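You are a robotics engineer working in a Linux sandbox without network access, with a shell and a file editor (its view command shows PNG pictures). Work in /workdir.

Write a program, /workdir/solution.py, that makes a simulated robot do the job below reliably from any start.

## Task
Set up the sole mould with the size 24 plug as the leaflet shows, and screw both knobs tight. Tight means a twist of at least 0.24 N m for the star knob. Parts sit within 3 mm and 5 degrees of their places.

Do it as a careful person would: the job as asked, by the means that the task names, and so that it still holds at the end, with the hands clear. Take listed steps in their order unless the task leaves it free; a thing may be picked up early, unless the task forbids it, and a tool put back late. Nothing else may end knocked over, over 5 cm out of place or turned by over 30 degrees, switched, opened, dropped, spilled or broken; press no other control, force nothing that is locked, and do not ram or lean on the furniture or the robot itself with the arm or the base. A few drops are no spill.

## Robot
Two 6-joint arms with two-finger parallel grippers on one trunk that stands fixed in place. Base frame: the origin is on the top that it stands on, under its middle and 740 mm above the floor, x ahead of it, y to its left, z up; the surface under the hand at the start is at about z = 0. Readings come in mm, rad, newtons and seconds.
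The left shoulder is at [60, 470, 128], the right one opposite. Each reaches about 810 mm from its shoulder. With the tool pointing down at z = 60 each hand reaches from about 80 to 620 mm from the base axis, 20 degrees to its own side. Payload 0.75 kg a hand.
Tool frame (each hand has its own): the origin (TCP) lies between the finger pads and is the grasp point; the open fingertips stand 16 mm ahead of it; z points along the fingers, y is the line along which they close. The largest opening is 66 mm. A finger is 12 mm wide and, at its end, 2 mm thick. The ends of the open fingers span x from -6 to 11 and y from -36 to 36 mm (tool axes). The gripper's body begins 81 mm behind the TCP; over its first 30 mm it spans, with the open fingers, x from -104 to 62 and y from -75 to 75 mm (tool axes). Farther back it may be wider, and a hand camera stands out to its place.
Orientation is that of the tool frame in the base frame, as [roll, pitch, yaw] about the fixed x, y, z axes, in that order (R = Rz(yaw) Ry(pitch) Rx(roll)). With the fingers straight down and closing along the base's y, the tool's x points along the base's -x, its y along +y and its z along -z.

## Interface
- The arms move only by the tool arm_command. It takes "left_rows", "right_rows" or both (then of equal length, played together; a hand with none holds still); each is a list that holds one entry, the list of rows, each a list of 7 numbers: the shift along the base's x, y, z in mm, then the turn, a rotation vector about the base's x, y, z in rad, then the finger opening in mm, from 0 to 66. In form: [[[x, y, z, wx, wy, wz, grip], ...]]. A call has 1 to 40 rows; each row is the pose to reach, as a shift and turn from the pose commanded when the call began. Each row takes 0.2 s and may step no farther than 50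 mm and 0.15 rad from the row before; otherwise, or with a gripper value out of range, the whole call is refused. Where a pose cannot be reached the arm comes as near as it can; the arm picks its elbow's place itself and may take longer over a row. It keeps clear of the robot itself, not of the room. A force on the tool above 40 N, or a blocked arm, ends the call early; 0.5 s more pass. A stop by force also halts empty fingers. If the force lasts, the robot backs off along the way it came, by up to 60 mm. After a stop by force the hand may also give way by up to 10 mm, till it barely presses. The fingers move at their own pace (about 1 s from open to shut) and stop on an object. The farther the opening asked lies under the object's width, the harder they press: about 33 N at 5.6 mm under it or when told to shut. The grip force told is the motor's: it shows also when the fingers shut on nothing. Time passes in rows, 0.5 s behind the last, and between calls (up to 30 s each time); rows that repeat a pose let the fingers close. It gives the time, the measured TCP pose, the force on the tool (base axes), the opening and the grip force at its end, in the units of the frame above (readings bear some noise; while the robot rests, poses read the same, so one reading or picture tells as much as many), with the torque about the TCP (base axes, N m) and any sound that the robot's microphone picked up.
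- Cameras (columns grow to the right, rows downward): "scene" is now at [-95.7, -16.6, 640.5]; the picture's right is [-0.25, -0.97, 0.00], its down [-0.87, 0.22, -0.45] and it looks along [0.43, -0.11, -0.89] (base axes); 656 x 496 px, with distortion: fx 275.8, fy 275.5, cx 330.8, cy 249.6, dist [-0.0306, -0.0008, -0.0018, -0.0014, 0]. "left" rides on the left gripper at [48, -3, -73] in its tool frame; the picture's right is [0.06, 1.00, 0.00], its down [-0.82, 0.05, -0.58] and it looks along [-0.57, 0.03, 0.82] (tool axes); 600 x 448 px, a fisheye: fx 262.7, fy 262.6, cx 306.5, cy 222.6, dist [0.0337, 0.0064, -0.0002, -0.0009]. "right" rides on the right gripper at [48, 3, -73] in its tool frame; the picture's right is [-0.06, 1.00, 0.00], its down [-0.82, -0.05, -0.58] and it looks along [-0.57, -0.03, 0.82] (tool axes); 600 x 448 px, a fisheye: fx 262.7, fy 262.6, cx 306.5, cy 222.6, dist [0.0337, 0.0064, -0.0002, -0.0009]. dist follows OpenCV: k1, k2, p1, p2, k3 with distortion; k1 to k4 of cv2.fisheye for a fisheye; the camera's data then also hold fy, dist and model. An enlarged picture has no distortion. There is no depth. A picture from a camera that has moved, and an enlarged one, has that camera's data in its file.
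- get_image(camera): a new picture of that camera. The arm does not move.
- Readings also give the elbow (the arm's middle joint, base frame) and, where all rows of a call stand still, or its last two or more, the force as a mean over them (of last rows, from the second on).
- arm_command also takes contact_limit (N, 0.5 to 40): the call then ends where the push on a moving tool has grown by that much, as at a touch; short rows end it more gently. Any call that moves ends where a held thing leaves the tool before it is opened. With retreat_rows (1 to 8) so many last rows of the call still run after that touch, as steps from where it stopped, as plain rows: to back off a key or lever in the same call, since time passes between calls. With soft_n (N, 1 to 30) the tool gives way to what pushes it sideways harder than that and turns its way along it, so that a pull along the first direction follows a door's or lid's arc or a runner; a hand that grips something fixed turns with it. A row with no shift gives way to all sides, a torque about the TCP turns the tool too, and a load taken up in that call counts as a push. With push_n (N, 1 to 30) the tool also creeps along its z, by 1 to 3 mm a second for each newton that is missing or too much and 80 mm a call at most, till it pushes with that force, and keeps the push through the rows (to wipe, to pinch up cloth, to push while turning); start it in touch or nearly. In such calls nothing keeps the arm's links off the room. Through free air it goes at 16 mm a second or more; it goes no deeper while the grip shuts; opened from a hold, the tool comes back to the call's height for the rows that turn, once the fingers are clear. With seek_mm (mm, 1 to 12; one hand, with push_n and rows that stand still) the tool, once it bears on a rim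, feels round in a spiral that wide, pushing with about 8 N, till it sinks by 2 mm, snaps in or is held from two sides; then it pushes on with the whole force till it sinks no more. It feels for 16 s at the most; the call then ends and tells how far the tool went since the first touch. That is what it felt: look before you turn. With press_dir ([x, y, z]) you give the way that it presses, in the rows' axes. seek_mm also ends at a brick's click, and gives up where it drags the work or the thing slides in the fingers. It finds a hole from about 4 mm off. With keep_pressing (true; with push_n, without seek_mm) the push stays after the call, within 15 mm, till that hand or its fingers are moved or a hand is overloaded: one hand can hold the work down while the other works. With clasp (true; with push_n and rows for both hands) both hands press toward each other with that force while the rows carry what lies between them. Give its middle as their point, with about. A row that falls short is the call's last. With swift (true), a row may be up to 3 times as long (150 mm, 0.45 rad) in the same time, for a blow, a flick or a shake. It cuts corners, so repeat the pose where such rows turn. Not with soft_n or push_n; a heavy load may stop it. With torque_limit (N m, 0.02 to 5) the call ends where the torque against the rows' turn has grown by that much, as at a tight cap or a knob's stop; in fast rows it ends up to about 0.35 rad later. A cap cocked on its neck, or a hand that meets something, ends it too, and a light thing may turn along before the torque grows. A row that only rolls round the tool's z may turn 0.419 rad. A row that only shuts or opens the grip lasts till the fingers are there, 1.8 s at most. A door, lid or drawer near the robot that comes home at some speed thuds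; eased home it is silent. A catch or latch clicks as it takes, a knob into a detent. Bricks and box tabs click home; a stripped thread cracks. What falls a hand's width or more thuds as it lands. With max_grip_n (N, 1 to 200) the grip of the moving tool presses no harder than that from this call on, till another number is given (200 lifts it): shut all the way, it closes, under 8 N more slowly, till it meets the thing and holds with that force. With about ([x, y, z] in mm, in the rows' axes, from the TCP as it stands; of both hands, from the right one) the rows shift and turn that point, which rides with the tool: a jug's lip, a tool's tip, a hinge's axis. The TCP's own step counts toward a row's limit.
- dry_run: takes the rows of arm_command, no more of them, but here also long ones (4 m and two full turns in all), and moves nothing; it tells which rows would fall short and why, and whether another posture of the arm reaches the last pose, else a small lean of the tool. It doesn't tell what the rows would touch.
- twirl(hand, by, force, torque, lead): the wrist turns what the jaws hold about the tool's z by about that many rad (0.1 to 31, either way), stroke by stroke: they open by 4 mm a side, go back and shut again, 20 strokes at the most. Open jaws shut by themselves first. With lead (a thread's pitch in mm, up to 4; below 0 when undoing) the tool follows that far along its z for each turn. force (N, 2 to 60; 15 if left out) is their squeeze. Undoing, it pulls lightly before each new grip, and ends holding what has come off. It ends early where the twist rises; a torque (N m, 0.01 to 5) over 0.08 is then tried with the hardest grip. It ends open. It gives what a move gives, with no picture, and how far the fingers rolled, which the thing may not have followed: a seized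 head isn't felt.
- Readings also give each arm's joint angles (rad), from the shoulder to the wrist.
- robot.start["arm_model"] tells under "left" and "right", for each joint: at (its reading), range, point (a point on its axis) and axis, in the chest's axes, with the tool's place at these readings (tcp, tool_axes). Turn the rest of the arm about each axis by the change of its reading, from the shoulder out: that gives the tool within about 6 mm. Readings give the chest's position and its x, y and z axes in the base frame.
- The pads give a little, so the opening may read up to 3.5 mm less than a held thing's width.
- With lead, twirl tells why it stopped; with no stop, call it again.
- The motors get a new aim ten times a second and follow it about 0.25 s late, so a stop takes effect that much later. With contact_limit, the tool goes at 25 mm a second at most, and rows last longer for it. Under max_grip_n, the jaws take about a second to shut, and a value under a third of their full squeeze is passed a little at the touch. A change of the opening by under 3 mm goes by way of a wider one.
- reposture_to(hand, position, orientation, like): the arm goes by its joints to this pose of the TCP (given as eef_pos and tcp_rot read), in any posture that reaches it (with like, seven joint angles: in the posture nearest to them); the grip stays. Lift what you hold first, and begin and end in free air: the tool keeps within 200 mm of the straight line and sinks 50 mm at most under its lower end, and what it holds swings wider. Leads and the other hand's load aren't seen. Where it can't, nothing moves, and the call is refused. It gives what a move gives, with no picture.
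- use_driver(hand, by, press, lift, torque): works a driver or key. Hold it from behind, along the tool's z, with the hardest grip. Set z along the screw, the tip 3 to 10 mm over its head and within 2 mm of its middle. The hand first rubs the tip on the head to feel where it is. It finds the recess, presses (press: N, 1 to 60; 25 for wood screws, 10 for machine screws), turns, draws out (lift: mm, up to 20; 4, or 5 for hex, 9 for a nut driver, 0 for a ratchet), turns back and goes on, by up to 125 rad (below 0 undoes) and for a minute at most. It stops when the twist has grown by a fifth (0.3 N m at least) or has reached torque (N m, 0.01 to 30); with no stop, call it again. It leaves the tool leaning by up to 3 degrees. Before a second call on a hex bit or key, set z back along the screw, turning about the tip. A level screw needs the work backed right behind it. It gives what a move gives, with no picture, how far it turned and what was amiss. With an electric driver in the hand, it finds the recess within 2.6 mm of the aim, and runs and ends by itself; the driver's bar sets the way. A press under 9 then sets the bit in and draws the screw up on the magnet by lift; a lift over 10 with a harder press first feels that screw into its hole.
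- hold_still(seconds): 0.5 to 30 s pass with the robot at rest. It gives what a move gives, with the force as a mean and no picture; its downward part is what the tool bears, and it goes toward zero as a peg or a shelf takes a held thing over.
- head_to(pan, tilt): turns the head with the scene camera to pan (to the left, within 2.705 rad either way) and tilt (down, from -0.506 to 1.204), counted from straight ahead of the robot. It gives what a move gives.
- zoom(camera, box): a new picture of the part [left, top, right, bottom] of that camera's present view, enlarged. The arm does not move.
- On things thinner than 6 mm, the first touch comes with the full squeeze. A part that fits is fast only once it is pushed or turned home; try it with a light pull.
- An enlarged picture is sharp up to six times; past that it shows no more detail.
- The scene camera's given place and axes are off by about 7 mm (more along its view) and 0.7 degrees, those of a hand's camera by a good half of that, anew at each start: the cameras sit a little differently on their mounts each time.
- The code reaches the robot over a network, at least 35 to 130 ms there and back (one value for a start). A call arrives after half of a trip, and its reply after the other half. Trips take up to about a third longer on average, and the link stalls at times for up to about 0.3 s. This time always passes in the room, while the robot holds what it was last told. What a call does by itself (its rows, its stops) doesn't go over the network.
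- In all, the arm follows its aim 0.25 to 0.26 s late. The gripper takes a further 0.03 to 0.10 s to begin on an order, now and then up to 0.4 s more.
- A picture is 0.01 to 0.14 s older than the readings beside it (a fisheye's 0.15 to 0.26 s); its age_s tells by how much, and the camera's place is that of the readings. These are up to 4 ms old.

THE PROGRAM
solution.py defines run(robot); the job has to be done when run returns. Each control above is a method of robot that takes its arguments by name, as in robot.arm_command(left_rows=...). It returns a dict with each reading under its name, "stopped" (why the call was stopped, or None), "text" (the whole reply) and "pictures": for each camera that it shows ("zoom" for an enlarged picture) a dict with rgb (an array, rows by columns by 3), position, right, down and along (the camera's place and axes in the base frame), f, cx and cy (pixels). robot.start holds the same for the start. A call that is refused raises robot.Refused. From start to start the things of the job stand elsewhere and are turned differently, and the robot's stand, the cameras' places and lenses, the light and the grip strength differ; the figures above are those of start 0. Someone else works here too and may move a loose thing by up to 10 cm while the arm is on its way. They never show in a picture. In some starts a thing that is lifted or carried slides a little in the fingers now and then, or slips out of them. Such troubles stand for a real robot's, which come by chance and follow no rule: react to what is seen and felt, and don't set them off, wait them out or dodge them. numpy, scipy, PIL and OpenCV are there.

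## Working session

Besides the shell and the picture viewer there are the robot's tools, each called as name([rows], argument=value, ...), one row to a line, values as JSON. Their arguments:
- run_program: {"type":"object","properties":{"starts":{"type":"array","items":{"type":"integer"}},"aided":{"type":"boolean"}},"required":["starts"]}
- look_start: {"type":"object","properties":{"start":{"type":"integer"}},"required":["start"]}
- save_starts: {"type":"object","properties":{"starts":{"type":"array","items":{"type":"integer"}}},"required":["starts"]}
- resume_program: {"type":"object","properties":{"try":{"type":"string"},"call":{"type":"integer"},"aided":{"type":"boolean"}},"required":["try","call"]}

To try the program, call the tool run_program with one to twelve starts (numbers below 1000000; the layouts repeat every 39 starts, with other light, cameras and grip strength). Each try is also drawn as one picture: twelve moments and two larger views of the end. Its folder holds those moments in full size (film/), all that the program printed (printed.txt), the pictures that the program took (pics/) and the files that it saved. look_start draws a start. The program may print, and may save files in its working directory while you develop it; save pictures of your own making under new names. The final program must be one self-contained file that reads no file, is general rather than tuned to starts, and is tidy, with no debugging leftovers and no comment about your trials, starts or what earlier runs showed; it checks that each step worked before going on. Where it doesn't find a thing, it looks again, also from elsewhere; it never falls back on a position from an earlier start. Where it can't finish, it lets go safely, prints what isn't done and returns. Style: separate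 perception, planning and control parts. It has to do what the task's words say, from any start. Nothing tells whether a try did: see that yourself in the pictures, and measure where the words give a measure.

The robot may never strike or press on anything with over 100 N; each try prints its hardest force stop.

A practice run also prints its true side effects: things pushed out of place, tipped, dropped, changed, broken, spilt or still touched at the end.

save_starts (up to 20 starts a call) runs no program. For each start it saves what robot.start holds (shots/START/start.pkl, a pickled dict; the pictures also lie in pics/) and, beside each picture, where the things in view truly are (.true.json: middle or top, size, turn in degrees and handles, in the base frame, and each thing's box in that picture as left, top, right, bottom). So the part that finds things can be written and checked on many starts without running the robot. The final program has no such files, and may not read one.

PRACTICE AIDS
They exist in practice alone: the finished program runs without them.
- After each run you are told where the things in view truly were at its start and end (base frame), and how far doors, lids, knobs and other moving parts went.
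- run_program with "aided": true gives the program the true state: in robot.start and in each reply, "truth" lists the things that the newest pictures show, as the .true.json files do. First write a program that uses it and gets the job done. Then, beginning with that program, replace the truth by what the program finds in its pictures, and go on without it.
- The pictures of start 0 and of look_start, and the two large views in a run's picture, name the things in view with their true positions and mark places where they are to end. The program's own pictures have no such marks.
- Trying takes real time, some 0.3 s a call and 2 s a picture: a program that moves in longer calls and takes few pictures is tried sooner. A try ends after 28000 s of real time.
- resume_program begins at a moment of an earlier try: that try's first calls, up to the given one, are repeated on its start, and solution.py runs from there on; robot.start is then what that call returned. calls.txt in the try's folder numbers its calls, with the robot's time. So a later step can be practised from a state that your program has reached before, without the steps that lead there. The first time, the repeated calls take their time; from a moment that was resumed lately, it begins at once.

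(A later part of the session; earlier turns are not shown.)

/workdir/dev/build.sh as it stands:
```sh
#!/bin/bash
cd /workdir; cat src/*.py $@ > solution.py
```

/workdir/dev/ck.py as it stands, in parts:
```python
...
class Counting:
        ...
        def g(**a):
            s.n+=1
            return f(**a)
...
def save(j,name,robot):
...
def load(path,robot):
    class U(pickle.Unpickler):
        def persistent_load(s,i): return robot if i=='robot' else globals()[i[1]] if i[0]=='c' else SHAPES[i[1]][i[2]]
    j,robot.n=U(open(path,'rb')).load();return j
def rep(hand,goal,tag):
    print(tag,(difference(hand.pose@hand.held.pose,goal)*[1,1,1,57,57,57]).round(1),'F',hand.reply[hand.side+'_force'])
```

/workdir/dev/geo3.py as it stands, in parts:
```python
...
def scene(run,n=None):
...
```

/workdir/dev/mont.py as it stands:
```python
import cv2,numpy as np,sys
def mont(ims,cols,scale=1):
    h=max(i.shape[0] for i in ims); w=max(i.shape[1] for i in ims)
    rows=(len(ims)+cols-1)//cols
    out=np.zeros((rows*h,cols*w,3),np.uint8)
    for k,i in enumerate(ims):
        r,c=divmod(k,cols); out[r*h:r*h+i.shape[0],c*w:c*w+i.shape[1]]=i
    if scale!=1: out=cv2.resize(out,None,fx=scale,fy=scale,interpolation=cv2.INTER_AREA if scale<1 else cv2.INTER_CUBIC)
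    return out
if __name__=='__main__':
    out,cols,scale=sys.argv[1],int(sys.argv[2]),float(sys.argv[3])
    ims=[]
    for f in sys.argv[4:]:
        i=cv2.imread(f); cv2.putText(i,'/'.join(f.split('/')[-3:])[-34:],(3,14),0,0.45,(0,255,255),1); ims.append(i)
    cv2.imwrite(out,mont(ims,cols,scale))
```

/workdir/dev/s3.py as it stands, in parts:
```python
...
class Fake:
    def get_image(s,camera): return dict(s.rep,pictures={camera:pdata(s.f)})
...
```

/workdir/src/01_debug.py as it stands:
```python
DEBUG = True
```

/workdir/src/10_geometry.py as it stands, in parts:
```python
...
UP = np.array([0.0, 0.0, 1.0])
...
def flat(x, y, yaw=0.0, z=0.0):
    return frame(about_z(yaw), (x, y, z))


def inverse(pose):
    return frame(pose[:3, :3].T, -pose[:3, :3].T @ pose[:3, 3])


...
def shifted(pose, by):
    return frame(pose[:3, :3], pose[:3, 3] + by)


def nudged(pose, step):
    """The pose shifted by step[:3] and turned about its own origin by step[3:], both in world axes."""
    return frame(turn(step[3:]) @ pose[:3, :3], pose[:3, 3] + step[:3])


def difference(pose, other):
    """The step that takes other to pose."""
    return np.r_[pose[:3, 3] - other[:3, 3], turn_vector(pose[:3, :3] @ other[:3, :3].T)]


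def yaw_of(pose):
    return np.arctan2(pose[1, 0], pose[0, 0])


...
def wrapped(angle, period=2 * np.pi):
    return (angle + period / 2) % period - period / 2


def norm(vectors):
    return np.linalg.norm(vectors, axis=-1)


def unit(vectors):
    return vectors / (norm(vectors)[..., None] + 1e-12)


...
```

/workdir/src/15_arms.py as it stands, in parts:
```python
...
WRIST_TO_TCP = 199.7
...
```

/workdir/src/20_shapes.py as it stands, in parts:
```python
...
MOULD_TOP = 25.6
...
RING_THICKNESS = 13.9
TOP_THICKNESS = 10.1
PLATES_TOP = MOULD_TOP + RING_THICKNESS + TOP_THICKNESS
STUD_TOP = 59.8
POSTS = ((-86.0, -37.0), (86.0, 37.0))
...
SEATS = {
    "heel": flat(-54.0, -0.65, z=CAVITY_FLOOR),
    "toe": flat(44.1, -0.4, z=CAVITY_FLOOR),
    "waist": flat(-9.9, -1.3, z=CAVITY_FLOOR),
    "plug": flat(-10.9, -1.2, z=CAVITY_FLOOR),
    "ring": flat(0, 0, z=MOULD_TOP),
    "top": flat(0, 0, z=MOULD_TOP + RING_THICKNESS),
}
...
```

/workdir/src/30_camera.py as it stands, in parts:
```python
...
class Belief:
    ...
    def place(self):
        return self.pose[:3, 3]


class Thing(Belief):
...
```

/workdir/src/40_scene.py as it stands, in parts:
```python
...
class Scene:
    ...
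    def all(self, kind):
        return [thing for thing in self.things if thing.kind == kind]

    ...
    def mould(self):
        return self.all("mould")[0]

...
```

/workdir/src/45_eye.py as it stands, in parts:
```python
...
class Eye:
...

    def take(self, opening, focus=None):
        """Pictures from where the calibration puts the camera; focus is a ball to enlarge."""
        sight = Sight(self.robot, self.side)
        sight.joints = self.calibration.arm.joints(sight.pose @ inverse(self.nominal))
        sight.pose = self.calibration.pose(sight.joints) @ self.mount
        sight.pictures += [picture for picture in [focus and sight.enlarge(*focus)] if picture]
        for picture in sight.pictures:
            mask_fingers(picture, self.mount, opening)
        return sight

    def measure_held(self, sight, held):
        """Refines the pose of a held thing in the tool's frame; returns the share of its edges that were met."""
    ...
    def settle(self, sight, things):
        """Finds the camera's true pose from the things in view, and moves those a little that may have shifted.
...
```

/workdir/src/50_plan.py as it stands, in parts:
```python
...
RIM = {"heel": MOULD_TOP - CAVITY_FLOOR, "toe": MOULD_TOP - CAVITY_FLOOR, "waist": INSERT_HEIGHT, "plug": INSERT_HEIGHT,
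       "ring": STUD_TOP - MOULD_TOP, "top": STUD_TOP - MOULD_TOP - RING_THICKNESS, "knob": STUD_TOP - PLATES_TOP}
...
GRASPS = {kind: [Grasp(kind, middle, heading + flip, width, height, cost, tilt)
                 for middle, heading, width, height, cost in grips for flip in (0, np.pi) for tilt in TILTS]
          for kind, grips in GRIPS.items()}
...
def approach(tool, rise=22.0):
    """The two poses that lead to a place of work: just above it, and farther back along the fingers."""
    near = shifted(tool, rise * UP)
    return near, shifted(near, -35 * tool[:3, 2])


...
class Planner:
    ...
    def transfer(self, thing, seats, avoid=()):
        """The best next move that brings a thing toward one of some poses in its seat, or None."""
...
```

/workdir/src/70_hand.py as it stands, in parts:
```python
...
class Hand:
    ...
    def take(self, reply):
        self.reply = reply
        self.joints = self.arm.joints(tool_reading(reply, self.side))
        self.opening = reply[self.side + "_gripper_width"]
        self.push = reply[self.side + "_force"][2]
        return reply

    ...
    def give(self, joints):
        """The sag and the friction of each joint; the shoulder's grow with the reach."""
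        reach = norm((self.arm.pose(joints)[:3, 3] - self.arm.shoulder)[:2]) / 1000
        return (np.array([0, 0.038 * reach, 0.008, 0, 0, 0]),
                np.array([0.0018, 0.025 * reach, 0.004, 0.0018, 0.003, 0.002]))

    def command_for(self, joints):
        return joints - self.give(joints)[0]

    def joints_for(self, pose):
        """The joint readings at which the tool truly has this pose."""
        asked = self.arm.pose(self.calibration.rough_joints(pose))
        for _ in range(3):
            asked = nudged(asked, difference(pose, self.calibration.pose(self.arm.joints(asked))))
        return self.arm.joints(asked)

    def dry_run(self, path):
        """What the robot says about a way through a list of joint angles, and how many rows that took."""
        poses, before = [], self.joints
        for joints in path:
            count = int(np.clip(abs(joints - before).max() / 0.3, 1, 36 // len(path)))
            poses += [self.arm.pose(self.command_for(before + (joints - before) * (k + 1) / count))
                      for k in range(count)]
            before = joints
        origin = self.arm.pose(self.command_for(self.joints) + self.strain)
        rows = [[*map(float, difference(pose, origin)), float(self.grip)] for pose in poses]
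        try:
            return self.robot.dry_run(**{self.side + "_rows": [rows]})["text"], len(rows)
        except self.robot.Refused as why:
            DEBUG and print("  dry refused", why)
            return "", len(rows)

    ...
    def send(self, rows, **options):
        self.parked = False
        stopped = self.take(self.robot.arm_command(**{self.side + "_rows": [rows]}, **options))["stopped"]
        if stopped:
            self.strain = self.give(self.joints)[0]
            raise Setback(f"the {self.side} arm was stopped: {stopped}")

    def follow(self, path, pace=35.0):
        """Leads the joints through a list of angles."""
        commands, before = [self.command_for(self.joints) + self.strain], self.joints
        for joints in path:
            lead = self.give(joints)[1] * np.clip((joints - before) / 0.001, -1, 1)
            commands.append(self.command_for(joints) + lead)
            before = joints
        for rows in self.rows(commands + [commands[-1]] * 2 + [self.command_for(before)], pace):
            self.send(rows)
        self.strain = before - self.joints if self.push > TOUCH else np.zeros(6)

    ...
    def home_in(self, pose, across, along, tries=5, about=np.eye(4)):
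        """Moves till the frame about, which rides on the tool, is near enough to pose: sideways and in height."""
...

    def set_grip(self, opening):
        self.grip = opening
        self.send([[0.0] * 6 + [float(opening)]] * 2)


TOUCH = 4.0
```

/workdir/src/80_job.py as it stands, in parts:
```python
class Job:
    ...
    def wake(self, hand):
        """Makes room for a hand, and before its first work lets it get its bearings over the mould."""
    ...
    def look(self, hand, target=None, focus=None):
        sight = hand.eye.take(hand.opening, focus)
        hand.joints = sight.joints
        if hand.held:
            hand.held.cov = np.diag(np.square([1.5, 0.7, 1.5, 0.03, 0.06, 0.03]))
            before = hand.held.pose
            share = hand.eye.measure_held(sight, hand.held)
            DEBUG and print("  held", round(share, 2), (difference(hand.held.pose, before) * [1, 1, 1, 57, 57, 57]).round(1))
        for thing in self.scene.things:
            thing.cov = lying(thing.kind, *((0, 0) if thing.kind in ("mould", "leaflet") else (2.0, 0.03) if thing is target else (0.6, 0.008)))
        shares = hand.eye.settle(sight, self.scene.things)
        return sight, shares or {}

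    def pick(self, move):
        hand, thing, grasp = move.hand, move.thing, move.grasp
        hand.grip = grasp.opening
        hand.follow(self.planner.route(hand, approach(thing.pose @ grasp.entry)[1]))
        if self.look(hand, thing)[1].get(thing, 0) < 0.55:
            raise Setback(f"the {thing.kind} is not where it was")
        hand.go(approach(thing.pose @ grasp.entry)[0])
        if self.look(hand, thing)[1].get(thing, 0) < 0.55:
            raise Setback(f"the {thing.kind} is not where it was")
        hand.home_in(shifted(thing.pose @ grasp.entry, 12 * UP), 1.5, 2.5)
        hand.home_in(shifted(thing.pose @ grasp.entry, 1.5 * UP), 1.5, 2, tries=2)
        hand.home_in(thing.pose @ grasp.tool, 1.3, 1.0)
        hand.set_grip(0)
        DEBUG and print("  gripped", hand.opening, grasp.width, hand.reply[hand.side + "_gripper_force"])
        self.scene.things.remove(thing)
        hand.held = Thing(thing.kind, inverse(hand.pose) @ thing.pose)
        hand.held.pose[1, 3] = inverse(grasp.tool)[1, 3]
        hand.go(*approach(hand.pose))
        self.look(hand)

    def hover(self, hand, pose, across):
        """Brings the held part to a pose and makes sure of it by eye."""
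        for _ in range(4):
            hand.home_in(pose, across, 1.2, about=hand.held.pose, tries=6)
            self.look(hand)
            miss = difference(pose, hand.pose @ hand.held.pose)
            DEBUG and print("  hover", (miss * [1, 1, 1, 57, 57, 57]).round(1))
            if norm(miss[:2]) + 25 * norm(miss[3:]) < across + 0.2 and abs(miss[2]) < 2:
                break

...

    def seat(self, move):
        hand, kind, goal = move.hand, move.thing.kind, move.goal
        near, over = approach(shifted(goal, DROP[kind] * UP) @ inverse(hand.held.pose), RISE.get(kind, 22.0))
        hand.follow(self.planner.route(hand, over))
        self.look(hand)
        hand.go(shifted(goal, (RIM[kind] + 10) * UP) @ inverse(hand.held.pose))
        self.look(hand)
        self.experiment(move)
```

```bash
cd /workdir; python3 - <<'EOF'
import re
def sub(f,a,b):
    s=open(f).read(); assert s.count(a)==1,(f,a,s.count(a)); open(f,'w').write(s.replace(a,b))
f='src/70_hand.py'
sub(f,'''        rows = [[*map(float, difference(pose, origin)), float(self.grip)] for pose in poses]
        try:''','''        rows, last = [], np.zeros(3)
        for pose in poses:
            step = difference(pose, origin)
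            last = min((step[3:] + 2 * np.pi * k * unit(step[3:]) for k in (-1, 0, 1)), key=lambda way: norm(way - last))
            rows.append([*map(float, step[:3]), *map(float, last), float(self.grip)])
        try:''')
s=open(f).read()
a=s.index('    def follow(self');b=s.index('    def set_grip')
s=s[:a]+'''    def follow(self, path, pace=35.0, touching=False):
        """Leads the joints through a list of angles. In free air, a miss corrects the moves that follow."""
        commands, before = [self.command_for(self.joints) + self.strain], self.joints
        for joints in path:
            lead = self.give(joints)[1] * np.clip((joints - before) / 0.001, -1, 1)
            commands.append(self.command_for(joints) + lead)
            before = joints
        for rows in self.rows(commands + [commands[-1]] * 2 + [self.command_for(before)], pace):
            self.send(rows)
        self.strain = before - self.joints if touching else np.zeros(6)

    def go(self, *poses, pace=15.0, touching=False):
        """Moves along straight lines."""
        path, before = [], self.pose
        for pose in poses:
            step = difference(pose, before)
            count = 1 + int(norm(step[:3]) / 15)
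            path += [self.joints_for(nudged(before, step * (k + 1) / count)) for k in range(count)]
            before = pose
        self.follow(path, pace, touching)

    def lower(self, pose, rise=5.0, touching=False):
        """Comes down on a pose from above. Each joint arrives from the same side every time, so its friction repeats."""
        top, end = self.joints_for(shifted(pose, rise * UP)), self.joints_for(pose)
        back = top - np.where(end - top > -0.0005, 0.004, -0.004)
        self.follow([back, top, end], 6.0, touching)

    def rock(self, pose, swing):
        """Comes down on a pose from where it is, circling by waist and wrist alone, which have little friction."""
        start, end = self.joints, self.joints_for(pose)
        reach = norm((pose[:3, 3] - self.arm.shoulder)[:2])
        path = []
        for share in np.linspace(0, 1, 25)[1:]:
            radius, angle = swing * min(1, 3 * share, 6 * (1 - share)), 6 * np.pi * share
            circling = radius * np.array([np.cos(angle) / reach, 0, 0, 0, np.sin(angle) / WRIST_TO_TCP, 0])
            path.append(start + (end - start) * min(1, 2 * share) + circling)
        self.follow(path, 15.0, True)

'''+s[b:]
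s=s.replace('\n\nTOUCH = 4.0\n','\n')
open(f,'w').write(s)
f='src/45_eye.py'
sub(f,'def take(self, opening, focus=None)','def take(self, joints, opening, focus=None)')
sub(f,'sight.joints = self.calibration.arm.joints(sight.pose @ inverse(self.nominal))','sight.joints = joints')
sub(f,'sight.pose = self.calibration.pose(sight.joints) @','sight.pose = self.calibration.pose(joints) @')
f='src/80_job.py'
sub(f,'''        sight = hand.eye.take(hand.opening, focus)
        hand.joints = sight.joints
''','''        sight = hand.eye.take(hand.joints, hand.opening, focus)
''')
sub(f,'''        hand.home_in(shifted(thing.pose @ grasp.entry, 12 * UP), 1.5, 2.5)
        hand.home_in(shifted(thing.pose @ grasp.entry, 1.5 * UP), 1.5, 2, tries=2)
        hand.home_in(thing.pose @ grasp.tool, 1.3, 1.0)
''','''        hand.lower(shifted(thing.pose @ grasp.entry, 14 * UP))
        hand.lower(thing.pose @ grasp.entry, 14)
        if thing.kind == "toe":
            hand.go(thing.pose @ grasp.tool)
        DEBUG and print("  at", (difference(hand.pose, thing.pose @ grasp.tool) * [1, 1, 1, 57, 57, 57]).round(1))
''')
s=open(f).read();a=s.index('    def hover(');b=s.index('    def seat(');open(f,'w').write(s[:a]+s[b:])
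f='src/20_shapes.py'
sub(f,'TOP_THICKNESS = 10.1\nPLATES_TOP = MOULD_TOP + RING_THICKNESS + TOP_THICKNESS','TOP_BOSS = 2.6\nTOP_THICKNESS = 10.1\nPLATES_TOP = MOULD_TOP + RING_THICKNESS + TOP_THICKNESS - TOP_BOSS')
sub(f,'"top": flat(0, 0, z=MOULD_TOP + RING_THICKNESS),','"top": flat(0, 0, z=MOULD_TOP + RING_THICKNESS - TOP_BOSS),')
EOF
cat > dev/x3.py <<'EOF'
def experiment(self,move):
    hand,goal=move.hand,move.goal;R=self.robot
    for k in range(2):
        hand.lower(shifted(goal,(RIM['knob']+3)*UP)@inverse(hand.held.pose));self.look(hand);rep(hand,goal,'hover')
    print('held',hand.held.pose)
    for d in (3,6,9):
        if d==3: hand.lower(shifted(goal,(RIM['knob']-d)*UP)@inverse(hand.held.pose),6,True)
        else: hand.go(shifted(goal,(RIM['knob']-d)*UP)@inverse(hand.held.pose),pace=4,touching=True)
        self.look(hand);rep(hand,goal,'down%d'%d)
        if hand.push>3: break
    save(self,'onstud',R)
    for k in range(3):
        r=R.twirl(hand=hand.side,by=12.,lead=1.25,torque=.35);print(r['text'][:1500]);hand.take(r);hand.strain=np.zeros(6)
        print(difference(hand.pose,goal)[:3],hand.joints)
        R.get_image(camera=hand.side)
Job.experiment=experiment
def run(robot):
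    robot=Counting(robot);j=load('/workdir/runs/020_start11/top.pkl',robot)
    j.scene.all('top')[0].pose[2,3]=SEATS['top'][2,3]
    M=j.scene.mould.pose
    ms=[j.planner.transfer(t,[M@flat(*POSTS[p],k*np.pi/6,PLATES_TOP) for k in range(12)]) for t in j.scene.all('knob') for p in (0,1)]
    for m in ms: print('MOVE',m.hand.side,m.cost,m.grasp.tilt,m.final,m.goal[:3,3])
    m=min(ms,key=lambda m:m.cost)
    j.wake(m.hand);j.pick(m);j.seat(m)
EOF
dev/build.sh dev/ck.py dev/x3.py
```

```text
(no output)
```

resume_program(try="020_start11", call=410, aided=true)

```text
start 11: the program ran to its end; ended at 1266 s after 1489 calls; force stops 0; side effects: none; picture: runs/024_start11/film.png
truly, at the start (base frame, mm): heel insert middle [402.0, 225.0, 8.0], turned 45.0 degrees; waist insert middle [171.0, 2.0, 8.0], turned -136.0 degrees; toe insert middle [213.0, 229.0, 8.0], turned -121.0 degrees; size plug middle [99.0, 28.0, 8.0], turned -67.0 degrees; ring plate middle [356.0, 448.0, 7.0], turned -29.0 degrees; top plate middle [403.0, -266.0, 22.0], turned -1.0 degrees; star knob middle [115.0, -196.0, 14.0], turned -35.0 degrees; star knob middle [279.0, -148.0, 14.0], turned -96.0 degrees; sealed wax tin middle [595.0, -370.0, 30.0], turned -78.0 degrees; size plug middle [260.0, -310.0, 8.0], turned -90.0 degrees; size plug middle [205.0, -280.0, 8.0], turned -90.0 degrees
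truly, at the end (base frame, mm): heel insert middle [315.0, 84.0, 26.0], turned -90.0 degrees; waist insert middle [313.0, 41.0, 26.0], turned -90.0 degrees; toe insert middle [315.0, -14.0, 26.0], turned -90.0 degrees; size plug middle [313.0, 42.0, 26.0], turned -91.0 degrees; ring plate middle [315.0, 30.0, 33.0], turned -90.0 degrees; top plate middle [315.0, 30.0, 59.0], turned -90.0 degrees; star knob middle [352.0, -56.0, 62.0], turned 16.0 degrees; star knob middle [279.0, -148.0, 14.0], turned -96.0 degrees; mould leaflet middle [584.0, 30.0, 133.0], turned -90.0 degrees; size plug middle [205.0, -280.0, 8.0], turned -90.0 degrees; size plug middle [260.0, -310.0, 8.0], turned -90.0 degrees; sealed wax tin middle [595.0, -370.0, 30.0], turned -78.0 degrees
ripper_width: 41.1
left_gripper_force: 0.1
left_joint angles: [0.106, -0.367, 0.0, 1.688, 0.005, 1.799, 0.119]
left_elbow: [8.2, 476.1, 429.1]
right_eef_pos: [355.2, -56.9, 79.3]
right_tcp_rot: [3.126, 0.058, 2.059]
right_force: [-2.3, -3.3, -0.9]
right_mean force: [-2.0, -2.54, -1.12]
right_wrist_torque: [0.08, -0.09, -0.01]
right_gripper_width: 65.8
right_gripper_force: 0.0
right_joint angles: [0.974, 0.593, 0.0, 1.196, -0.059, 1.365, 2.066]
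right_elbow: [181.9, -290.0, 343.0]
chest position: [0.1, -0.1, 128.0]
chest axes: [[1.0, 0.0, 0.0], [0.0, 1.0, 0.0], [0.0, 0.0, 1.0]]
head pan, tilt: [0.0, 1.0]
fingers rolled: 12.008
strokes: 5
[-0.46  0.38 33.09] [ 0.97  0.59  1.19 -0.06  1.37  2.07]
time_s: 1212.8
left_eef_pos: [301.3, 443.0, 303.8]
left_tcp_rot: [-3.135, 0.021, -3.131]
left_force: [-0.3, 1.2, -0.1]
left_mean force: [0.05, 0.03, 0.02]
left_wrist_torque: [0.05, 0.0, -0.01]
left_gripper_width: 41.1
left_gripper_force: 0.0
left_joint angles: [0.106, -0.367, 0.0, 1.688, 0.005, 1.799, 0.119]
left_elbow: [8.2, 476.1, 429.1]
right_eef_pos: [355.8, -57.0, 68.2]
right_tcp_rot: [-3.119, 0.059, 2.681]
right_force: [-0.3, -1.0, -0.8]
right_mean force: [-0.96, -1.38, -0.01]
right_wrist_torque: [0.05, -0.06, 0.02]
right_gripper_width: 66.0
right_gripper_force: 0.1
right_joint angles: [0.974, 0.606, 0.0, 1.211, -0.063, 1.339, 1.449]
right_elbow: [184.0, -287.9, 340.9]
chest position: [0.1, -0.1, 128.0]
chest axes: [[1.0, 0.0, 0.0], [0.0, 1.0, 0.0], [0.0, 0.0, 1.0]]
head pan, tilt: [0.0, 1.0]
fingers rolled: 12.008
strokes: 5
[-0.12  0.23 22.  ] [ 0.97  0.61  1.21 -0.06  1.34  1.45]
time_s: 1265.8
left_eef_pos: [301.3, 443.0, 303.8]
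left_tcp_rot: [-3.135, 0.021, -3.131]
left_force: [0.1, -0.6, -0.1]
left_mean force: [0.08, 0.06, 0.0]
left_wrist_torque: [0.01, -0.01, 0.02]
left_gripper_width: 41.1
left_gripper_force: 0.0
left_joint angles: [0.106, -0.367, 0.0, 1.688, 0.005, 1.799, 0.119]
left_elbow: [8.2, 476.1, 429.1]
right_eef_pos: [356.4, -56.9, 68.7]
right_tcp_rot: [-3.087, 0.028, -3.01]
right_force: [-0.1, 0.3, 0.2]
right_mean force: [0.09, 0.26, 1.22]
right_wrist_torque: [-0.06, 0.1, -0.03]
right_gripper_width: 49.7
right_gripper_force: 0.0
right_joint angles: [0.97, 0.613, 0.0, 1.197, -0.058, 1.354, 0.853]
right_elbow: [184.9, -287.0, 339.0]
chest position: [0.1, -0.1, 128.0]
chest axes: [[1.0, 0.0, 0.0], [0.0, 1.0, 0.0], [0.0, 0.0, 1.0]]
head pan, tilt: [0.0, 1.0]
fingers rolled: 12.008
strokes: 5
[ 0.28  0.13 22.53] [ 0.97  0.61  1.2  -0.06  1.35  0.85]
```

```bash
cd /workdir; d=runs/024_start11; grep -v "^left_\|^chest\|^head\|^right_[jetw]" $d/printed.txt | cut -c1-220 | head -90; wc -l $d/calls.txt; tail -22 $d/calls.txt | tr '\n' ';'; ls $d/pics | grep png | tr '\n' ' '
```

```text
MOVE right 1.8250000000000002 0.3 False [155. 100.   0.]
MOVE right 0.0 0 True [348.72 -49.6   47.  ]
MOVE right 1.855 0.3 False [130.  75.   0.]
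MOVE right 0.014271790229847703 0 True [348.72 -49.6   47.  ]
  settle 1 [ 0.1  1.2  1.   0.3 -0.1  0.1] mould 0.93/38 knob 0.96/77 plug 0.93/33 plug 0.93/30 ring 0.50/20 top 0.59/16
  settle 1 [-0.2  0.4  0.1  0.1 -0.   0.2] knob 0.98/86 plug 0.92/38 plug 0.90/33
  at [ 0.6 -0.8  0.2 -0.1 -0.  -0.1]
  gripped 34.3 32.5 28.8
  held 0.91 [-0.4 -0.3  0.6  0.3 -0.5  0.1]
  settle 1 [ 0.1 -0.1  0.1  0.   0.   0.1] mould 0.94/36 plug 0.92/38 plug 0.94/30 ring 0.48/18
  held 0.87 [ 0.3 -0.1  0.4  0.3  0.5 -5. ]
  settle 1 [ 0.4 -0.1  0.1  0.  -0.1 -0. ] mould 0.86/100 plug 0.93/21 top 0.97/110
  held 0.87 [-0.1  0.1 -0.  -0.3 -0.2 -0.7]
  settle 1 [ 0.3  0.1 -0.5 -0.  -0.  -0.1] mould 0.66/32 plug 0.92/29 top 0.94/71
  held 0.9 [-0.   0.1  0.  -0.2 -0.2 -0.2]
  settle 1 [ 0.3 -0.2 -0.3 -0.1 -0.1 -0.1] mould 0.76/29 plug 0.93/29 top 0.95/66
hover [ 1.2 -0.8 15.5 -0.4 -0.3  0.2] F [-0.7, -2.4, -1.0]
  held 0.92 [ 0.  -0.   0.   0.   0.1  0.1]
  settle 1 [ 0.1 -0.1  0.   0.  -0.  -0. ] mould 0.67/30 plug 0.93/29 top 0.95/66
hover [-0.6  0.5 15.4  0.1  0.1 -0.1] F [-2.4, -1.3, -0.8]
held [[-0.41  0.91  0.    0.33]
 [ 0.91  0.41  0.   -0.21]
 [-0.    0.   -1.   29.27]
 [ 0.    0.    0.    1.  ]]
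  held 0.91 [ 0.   0.  -0.  -0.1  0.1 -0.1]
  settle 1 [ 0.  -0.1 -0.2 -0.   0.  -0.1] mould 0.65/29 plug 0.92/29 top 0.94/65
down3 [ 0.4  0.5 11.7  0.1 -0.2  0. ] F [1.4, 2.8, 6.3]
CHECKPOINT onstud 1893 485.2 1078.3
time_s: 1138.7
right_force: [-2.3, -3.3, -0.9]
right_mean force: [-2.0, -2.54, -1.12]
right_gripper_width: 65.8
right_gripper_force: 0.0
fingers rolled: 12.008
strokes: 5
[-0.46  0.38 33.09] [ 0.97  0.59  1.19 -0.06  1.37  2.07]
time_s: 1212.8
right_force: [-0.3, -1.0, -0.8]
right_mean force: [-0.96, -1.38, -0.01]
right_gripper_width: 66.0
right_gripper_force: 0.1
fingers rolled: 12.008
strokes: 5
[-0.12  0.23 22.  ] [ 0.97  0.61  1.21 -0.06  1.34  1.45]
time_s: 1265.8
right_force: [-0.1, 0.3, 0.2]
right_mean force: [0.09, 0.26, 1.22]
right_gripper_width: 49.7
right_gripper_force: 0.0
fingers rolled: 12.008
strokes: 5
[ 0.28  0.13 22.53] [ 0.97  0.61  1.2  -0.06  1.35  0.85]
1899 runs/024_start11/calls.txt
1878 1053.3 s arm_command;1879 1056.0 s arm_command;1880 1057.5 s arm_command;1881 1059.9 s arm_command;1882 1060.0 s get_image;1883 1060.7 s dry_run;1884 1064.0 s arm_command;1885 1064.1 s get_image;1886 1066.8 s arm_command;1887 1066.9 s get_image;1888 1070.4 s arm_command;1889 1070.5 s get_image;1890 1074.3 s arm_command;1891 1074.4 s get_image;1892 1078.3 s arm_command;1893 1078.4 s get_image;1894 1138.7 s twirl;1895 1138.8 s get_image;1896 1212.8 s twirl;1897 1212.9 s get_image;1898 1265.8 s twirl;1899 1265.9 s get_image;1933_right.png 1935_right.png 1940_right.png 1943_right.png 1945_right.png 1947_right.png 1950_right.png 1952_right.png 1955_right.png 1958_right.png 1960_right.png 458_right.png 
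```

```bash
cd /workdir; d=runs/024_start11; awk '{print $4}' $d/calls.txt | tail -n +411 | uniq -c | head -5;  sed -n '/CHECKPOINT/,+26p' $d/printed.txt | grep -v "^left_" | cut -c1-200; d=$d/pics; python3 dev/mont.py tmp/m.png 3 0.8 $d/1940_right.png $d/1950_right.png $d/1952_right.png $d/1955_right.png $d/1958_right.png $d/1960_right.png
```

```text
   1463 dry_run
      1 arm_command
      1 get_image
      1 arm_command
      1 get_image
CHECKPOINT onstud 1893 485.2 1078.3
time_s: 1138.7
right_eef_pos: [355.2, -56.9, 79.3]
right_tcp_rot: [3.126, 0.058, 2.059]
right_force: [-2.3, -3.3, -0.9]
right_mean force: [-2.0, -2.54, -1.12]
right_wrist_torque: [0.08, -0.09, -0.01]
right_gripper_width: 65.8
right_gripper_force: 0.0
right_joint angles: [0.974, 0.593, 0.0, 1.196, -0.059, 1.365, 2.066]
right_elbow: [181.9, -290.0, 343.0]
chest position: [0.1, -0.1, 128.0]
chest axes: [[1.0, 0.0, 0.0], [0.0, 1.0, 0.0], [0.0, 0.0, 1.0]]
head pan, tilt: [0.0, 1.0]
fingers rolled: 12.008
strokes: 5
[-0.46  0.38 33.09] [ 0.97  0.59  1.19 -0.06  1.37  2.07]
time_s: 1212.8
```

View /workdir/tmp/m.png

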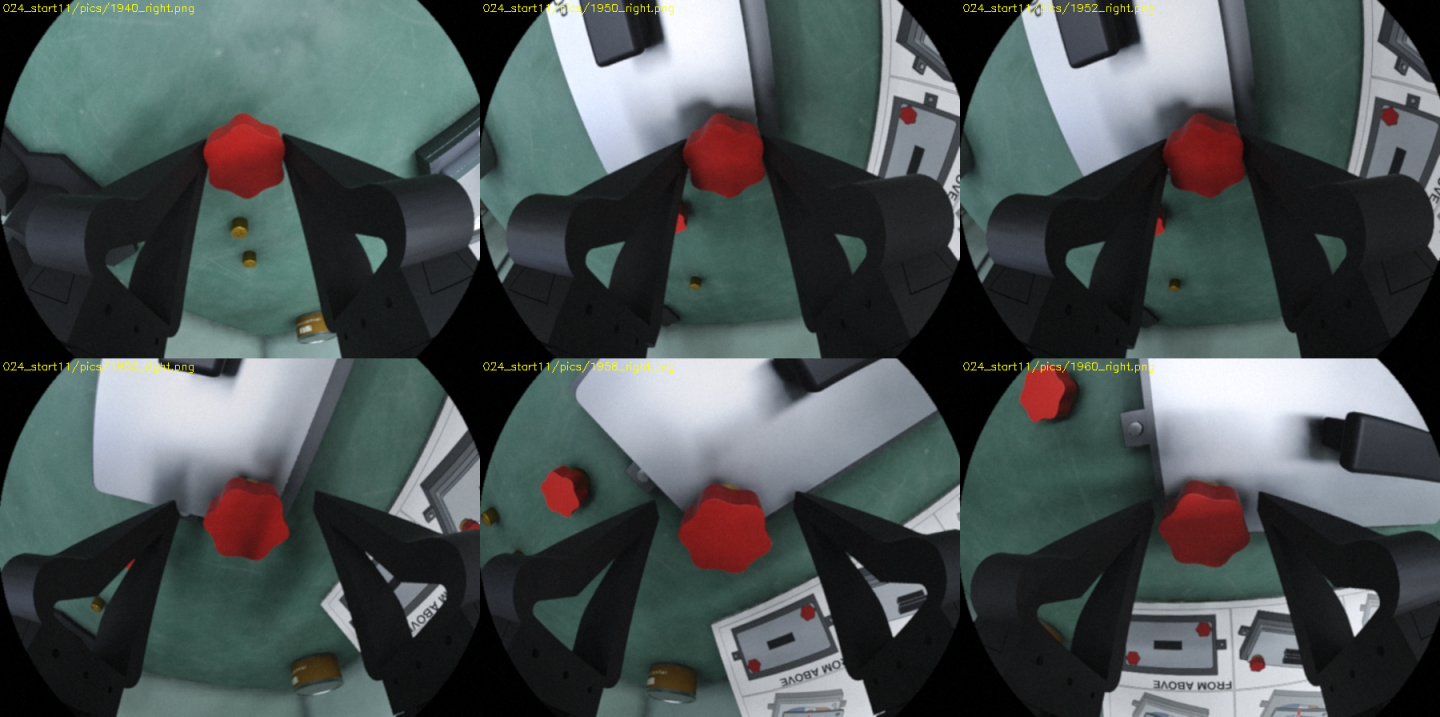

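```bash
cd /workdir; cat > dev/x3.py <<'EOF'
def knob_pose(self,hand,goal):
    sight=hand.eye.take(hand.joints,hand.opening)
    t=Thing('knob',inverse(hand.pose)@shifted(goal,self.h*UP),[1.5,1.5,4,.01,.01,.3])
    sh=hand.eye.measure_held(sight,t);hand.eye.settle(sight,self.scene.things)
    P=hand.pose@t.pose;self.h=P[2,3]-goal[2,3]
    print('knob %.2f'%sh,difference(P,goal)[:3],'yaw %.1f'%np.degrees(wrapped(yaw_of(P),np.pi/3)),'tool',difference(hand.pose,goal)[:3],hand.joints[5].round(2))
def experiment(self,move):
    hand,goal=move.hand,move.goal;R=self.robot
    for k in range(2):
        hand.lower(shifted(goal,(RIM['knob']+3)*UP)@inverse(hand.held.pose));self.look(hand);rep(hand,goal,'hover')
    hand.lower(shifted(goal,(RIM['knob']-3)*UP)@inverse(hand.held.pose),6,True);self.look(hand);rep(hand,goal,'down')
    save(self,'onstud',R);self.h=11;global DEBUG;DEBUG=False
    for k in range(9):
        r=R.twirl(hand=hand.side,by=4.,lead=1.5,torque=.35,force=25.);hand.take(r);hand.strain=np.zeros(6)
        print(r['stopped'],[l for l in r['text'].split('\n') if not l.startswith(('left','right','chest','head'))],r['right_force'],r['right_wrist_torque'],hand.opening)
        knob_pose(self,hand,goal)
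    print(r.keys())
Job.experiment=experiment
def run(robot):
    robot=Counting(robot);j=load('/workdir/runs/020_start11/top.pkl',robot)
    j.scene.all('top')[0].pose[2,3]=SEATS['top'][2,3]
    M=j.scene.mould.pose
    h=j.hands[0];g=GRASPS['knob'][0]
    for spot in((130,0),(155,50),(180,0),(155,100)):
        for yaw in (0,1.6,3.2,4.8):
            tool=flat(*spot,yaw)@g.tool;away=tool[:3,3]*(1,1,0)
            print(spot,yaw,h.joints_for(tool).round(1),h.dry_run([h.joints_for(p) for p in[shifted(tool, 100 * (unit(away) + UP)), approach(tool)[1], shifted(tool, -3 * unit(away))]]))
    t=max(j.scene.all('knob'),key=lambda t:t.place[0])
    m=j.planner.transfer(t,[M@flat(*POSTS[1],k*np.pi/6,PLATES_TOP) for k in range(12)])
    j.wake(m.hand);j.pick(m);j.seat(m)
EOF
dev/build.sh dev/ck.py dev/x3.py
```

```text
(no output)
```

resume_program(try="020_start11", call=410, aided=true)

```text
start 11: the program ran to its end; ended at 671 s after 57 calls; force stops 0; side effects: mould knob1 is still touched; picture: runs/025_start11/film.png
truly, at the start (base frame, mm): heel insert middle [402.0, 225.0, 8.0], turned 45.0 degrees; waist insert middle [171.0, 2.0, 8.0], turned -136.0 degrees; toe insert middle [213.0, 229.0, 8.0], turned -121.0 degrees; size plug middle [99.0, 28.0, 8.0], turned -67.0 degrees; ring plate middle [356.0, 448.0, 7.0], turned -29.0 degrees; top plate middle [403.0, -266.0, 22.0], turned -1.0 degrees; star knob middle [115.0, -196.0, 14.0], turned -35.0 degrees; star knob middle [279.0, -148.0, 14.0], turned -96.0 degrees; sealed wax tin middle [595.0, -370.0, 30.0], turned -78.0 degrees; size plug middle [260.0, -310.0, 8.0], turned -90.0 degrees; size plug middle [205.0, -280.0, 8.0], turned -90.0 degrees
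truly, at the end (base frame, mm): ring plate middle [315.0, 30.0, 33.0], turned -90.0 degrees; top plate middle [315.0, 30.0, 59.0], turned -90.0 degrees; star knob middle [115.0, -196.0, 14.0], turned -35.0 degrees; star knob middle [350.0, -38.0, 64.0], turned -48.0 degrees; mould leaflet middle [584.0, 30.0, 133.0], turned -90.0 degrees; size plug middle [205.0, -280.0, 8.0], turned -90.0 degrees; size plug middle [260.0, -310.0, 8.0], turned -90.0 degrees; sealed wax tin middle [595.0, -370.0, 30.0], turned -78.0 degrees
[ 1.33  1.65 41.33] 2.25
the jaws are shut, and hold nothing ['time_s: 650.8', 'fingers rolled: 0.0', 'strokes: 0', 'stopped: the jaws are shut, and hold nothing'] [1.0, 0.3, 1.3] [0.0, -0.05, 0.03] 0.0
knob 0.21 [ 0.04 -0.03 11.42] yaw -29.0 tool [ 1.58  1.62 41.45] 2.25
the jaws are shut, and hold nothing ['time_s: 653.7', 'fingers rolled: 0.0', 'strokes: 0', 'stopped: the jaws are shut, and hold nothing'] [0.2, 1.2, 1.1] [-0.02, -0.06, -0.01] 0.0
knob 0.26 [-0.02  0.04 11.47] yaw -29.0 tool [ 1.47  1.55 41.4 ] 2.25
the jaws are shut, and hold nothing ['time_s: 656.5', 'fingers rolled: 0.0', 'strokes: 0', 'stopped: the jaws are shut, and hold nothing'] [0.2, 0.4, 1.2] [0.0, -0.05, 0.02] 0.0
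knob 0.39 [-0.12 -0.08 11.49] yaw -29.2 tool [ 1.32  1.49 41.42] 2.25
the jaws are shut, and hold nothing ['time_s: 659.4', 'fingers rolled: 0.0', 'strokes: 0', 'stopped: the jaws are shut, and hold nothing'] [0.7, 0.0, 1.5] [-0.01, -0.02, 0.01] 0.0
knob 0.36 [ 0.05  0.12 11.49] yaw -28.9 tool [ 1.31  1.6  41.42] 2.25
the jaws are shut, and hold nothing ['time_s: 662.3', 'fingers rolled: 0.0', 'strokes: 0', 'stopped: the jaws are shut, and hold nothing'] [0.6, 0.1, 1.8] [0.03, -0.02, -0.02] 0.0
knob 0.24 [-0.08 -0.11 11.49] yaw -29.2 tool [ 1.2   1.51 41.42] 2.25
the jaws are shut, and hold nothing ['time_s: 665.1', 'fingers rolled: 0.0', 'strokes: 0', 'stopped: the jaws are shut, and hold nothing'] [0.6, -0.3, 1.2] [-0.01, -0.04, 0.04] 0.0
knob 0.32 [ 0.07  0.14 11.5 ] yaw -28.9 tool [ 1.21  1.64 41.43] 2.25
the jaws are shut, and hold nothing ['time_s: 668.0', 'fingers rolled: 0.0', 'strokes: 0', 'stopped: the jaws are shut, and hold nothing'] [0.9, 0.8, 1.1] [0.0, -0.04, 0.0] 0.0
knob 0.32 [ 0.06  0.02 11.49] yaw -29.0 tool [ 1.21  1.61 41.42] 2.25
the jaws are shut, and hold nothing ['time_s: 670.9', 'fingers rolled: 0.0', 'strokes: 0', 'stopped: the jaws are shut, and hold nothing'] [0.3, -0.2, 0.3] [0.01, -0.01, 0.02] 0.0
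knob 0.35 [-0.06 -0.05 11.46] yaw -29.1 tool [ 1.13  1.59 41.39] 2.25
dict_keys(['stopped', 'text', 'time_s', 'left_eef_pos', 'left_tcp_rot', 'left_force', 'left_mean force', 'left_wrist_torque', 'left_gripper_width', 'left_gripper_force', 'left_joint angles', 'left_elbow', 'right_eef_pos', 'right_tcp_rot', 'right_force', 'right_mean force', 'right_wrist_torque', 'right_gripper_width', 'right_gripper_force', 'right_joint angles', 'right_elbow', 'chest position', 'chest axes', 'head pan, tilt', 'fingers rolled', 'strokes', 'truth', 'pictures'])
```

```bash
cd /workdir; head -16 runs/025_start11/printed.txt | cut -c1-330
```

```text
(130, 0) 0 [1.4 0.5 1.5 0.  1.1 0.4] ('left hand would fall short: row 3, 4, 5 (row 3: the arm would meet the other arm; short by 146.0 mm and 0.244 rad; another posture of the arm reaches the last pose)', 5)
(130, 0) 1.6 [1.4 0.5 1.5 0.  1.1 2. ] ('left hand would fall short: row 4, 5, 6, 7 (row 4: the arm would meet the other arm; short by 33.0 mm and 0.035 rad; another posture of the arm reaches the last pose)', 7)
(130, 0) 3.2 [ 1.4  0.5  1.5  0.   1.1 -2.7] ('left hand would fall short: row 8, 9, 10, 11, 12 (row 8: the arm would meet the other arm; short by 46.0 mm and 0.314 rad; another posture of the arm reaches the last pose)', 12)
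(130, 0) 4.8 [ 1.4  0.5  1.5  0.   1.1 -1.1] ('left hand would fall short: row 3, 4, 5, 6 (row 3: the arm would meet the other arm; short by 47.0 mm and 0.209 rad; another posture of the arm reaches the last pose)', 6)
(155, 50) 0 [1.4 0.4 1.7 0.  1.  0.3] ('left hand would fall short: row 3, 4, 5 (row 3: the arm would meet the other arm; short by 76.0 mm and 0.157 rad; another posture of the arm reaches the last pose)', 5)
(155, 50) 1.6 [1.3 0.4 1.7 0.  1.  1.9] ('left hand would fall short: row 5, 6, 7 (row 5: the arm would meet the other arm; short by 76.0 mm and 0.087 rad; another posture of the arm reaches the last pose)', 7)
(155, 50) 3.2 [ 1.3  0.4  1.7  0.   1.  -2.8] ('left hand would fall short: row 9, 10, 11, 12 (row 9: the arm would meet the other arm; short by 21.0 mm and 0.175 rad; another posture of the arm reaches the last pose)', 12)
(155, 50) 4.8 [ 1.3  0.4  1.7  0.   1.  -1.2] ('left hand would fall short: row 5, 6, 7 (row 5: the arm would meet the other arm; short by 73.0 mm and 0.349 rad; another posture of the arm reaches the last pose)', 7)
(180, 0) 0 [1.3 0.6 1.4 0.  1.1 0.3] ('left hand would fall short: row 3, 4, 5 (row 3: the arm would meet the other arm; short by 154.0 mm and 0.262 rad; another posture of the arm reaches the last pose)', 5)
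(180, 0) 1.6 [1.3 0.6 1.4 0.  1.1 1.9] ('left hand would fall short: row 5, 6, 7 (row 5: the arm would meet the other arm; short by 120.0 mm and 0.105 rad; another posture of the arm reaches the last pose)', 7)
(180, 0) 3.2 [ 1.3  0.6  1.4  0.   1.1 -2.8] ('left hand would fall short: row 8, 9, 10, 11, 12 (row 8: the arm would meet the other arm; short by 27.0 mm and 0.192 rad; another posture of the arm reaches the last pose)', 12)
(180, 0) 4.8 [ 1.3  0.6  1.4  0.   1.1 -1.2] ('left hand would fall short: row 4, 5, 6, 7 (row 4: the arm would meet the other arm; short by 62.0 mm and 0.262 rad; another posture of the arm reaches the last pose)', 7)
(155, 100) 0 [1.3 0.3 1.9 0.  0.9 0.3] ('every row is in reach', 5)
(155, 100) 1.6 [1.3 0.3 1.9 0.  0.9 1.9] ('every row is in reach', 6)
(155, 100) 3.2 [ 1.3  0.3  1.9  0.   0.9 -2.8] ('every row is in reach', 12)
(155, 100) 4.8 [ 1.3  0.3  1.9  0.   0.9 -1.2] ('every row is in reach', 7)
```

```bash
cd /workdir; sed -n 17,42p runs/025_start11/printed.txt | cut -c1-250; ls runs/025_start11/pics | grep png | tr '\n' ' '
```

```text
  settle 1 [ 0.4  0.8  0.6  0.1 -0.1 -0.1] mould 0.95/60 knob 0.96/69 plug 0.91/33 plug 0.91/30
  settle 1 [-0.1  0.6  0.2  0.1 -0.  -0. ] mould 0.76/81 knob 0.94/85 plug 0.88/33 plug 0.94/33
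  at [-0.2  1.   0.3  0.  -0.1 -0.1]
  gripped 34.3 32.5 28.0
  held 0.9 [-0.3 -0.1  0.7 -0.3 -0.6 -0.1]
  settle 1 [ 0.1  0.3  0.2  0.1 -0.1 -0.1] mould 0.81/91 plug 0.94/18 plug 0.93/33
  held 0.85 [ 0.   0.1  0.2 -0.4  0.7 -0.2]
  settle 1 [ 0.2 -0.1 -0.6 -0.2 -0.1 -0.1] mould 0.95/95 plug 0.93/28 ring 0.45/22 top 0.99/111
  held 0.82 [ 0.3  0.1 -0.2 -0.1  0.3 -0.2]
  settle 1 [ 0.1 -0.  -0.7 -0.1 -0.  -0. ] mould 0.97/87 ring 0.32/39 top 0.97/94
  held 0.86 [-0.1 -0.   0.1  0.1 -0.1  0. ]
  settle 1 [-0.  -0.2 -0.3 -0.1  0.   0. ] mould 0.98/82 ring 0.28/66 top 0.97/82
hover [ 0.5 -0.2 16.4  0.1 -0.  -0.3] F [0.9, 2.7, -0.6]
  held 0.85 [ 0.1 -0.  -0.1  0.   0.2 -0.1]
  settle 1 [ 0.  -0.1 -0.3 -0.1  0.  -0. ] mould 0.98/82 ring 0.38/37 top 0.98/84
hover [-0.1 -1.3 16.7 -0.3 -0.2  0.2] F [-1.1, -2.4, -1.2]
  held 0.84 [ 0.   0.  -0.   0.1  0.   0.2]
  settle 1 [ 0.  -0.1 -0.2 -0.1  0.   0. ] mould 0.98/82 ring 0.32/34 top 0.84/109
down [ 0.7  2.  11.7  0.6 -0.1 -0. ] F [1.6, 2.6, 6.1]
CHECKPOINT onstud 449 485.2 637.1
None ['time_s: 646.7', 'fingers rolled: 3.997', 'strokes: 2'] [1.3, 0.2, 1.1] [-0.03, -0.04, 0.0] 52.4
knob 0.38 [-0.04  0.1  11.51] yaw -29.2 tool [ 1.33  1.65 41.33] 2.25
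the jaws are shut, and hold nothing ['time_s: 650.8', 'fingers rolled: 0.0', 'strokes: 0', 'stopped: the jaws are shut, and hold nothing'] [1.0, 0.3, 1.3] [0.0, -0.05, 0.03] 0.0
knob 0.21 [ 0.04 -0.03 11.42] yaw -29.0 tool [ 1.58  1.62 41.45] 2.25
the jaws are shut, and hold nothing ['time_s: 653.7', 'fingers rolled: 0.0', 'strokes: 0', 'stopped: the jaws are shut, and hold nothing'] [0.2, 1.2, 1.1] [-0.02, -0.06, -0.01] 0.0
knob 0.26 [-0.02  0.04 11.47] yaw -29.0 tool [ 1.47  1.55 41.4 ] 2.25
459_right.png 479_right.png 481_right.png 486_right.png 491_right.png 493_right.png 495_right.png 497_right.png 499_right.png 501_right.png 503_right.png 505_right.png 508_right.png 510_right.png 512_right.png 514_right.png 516_right.png 518_right.png 
```

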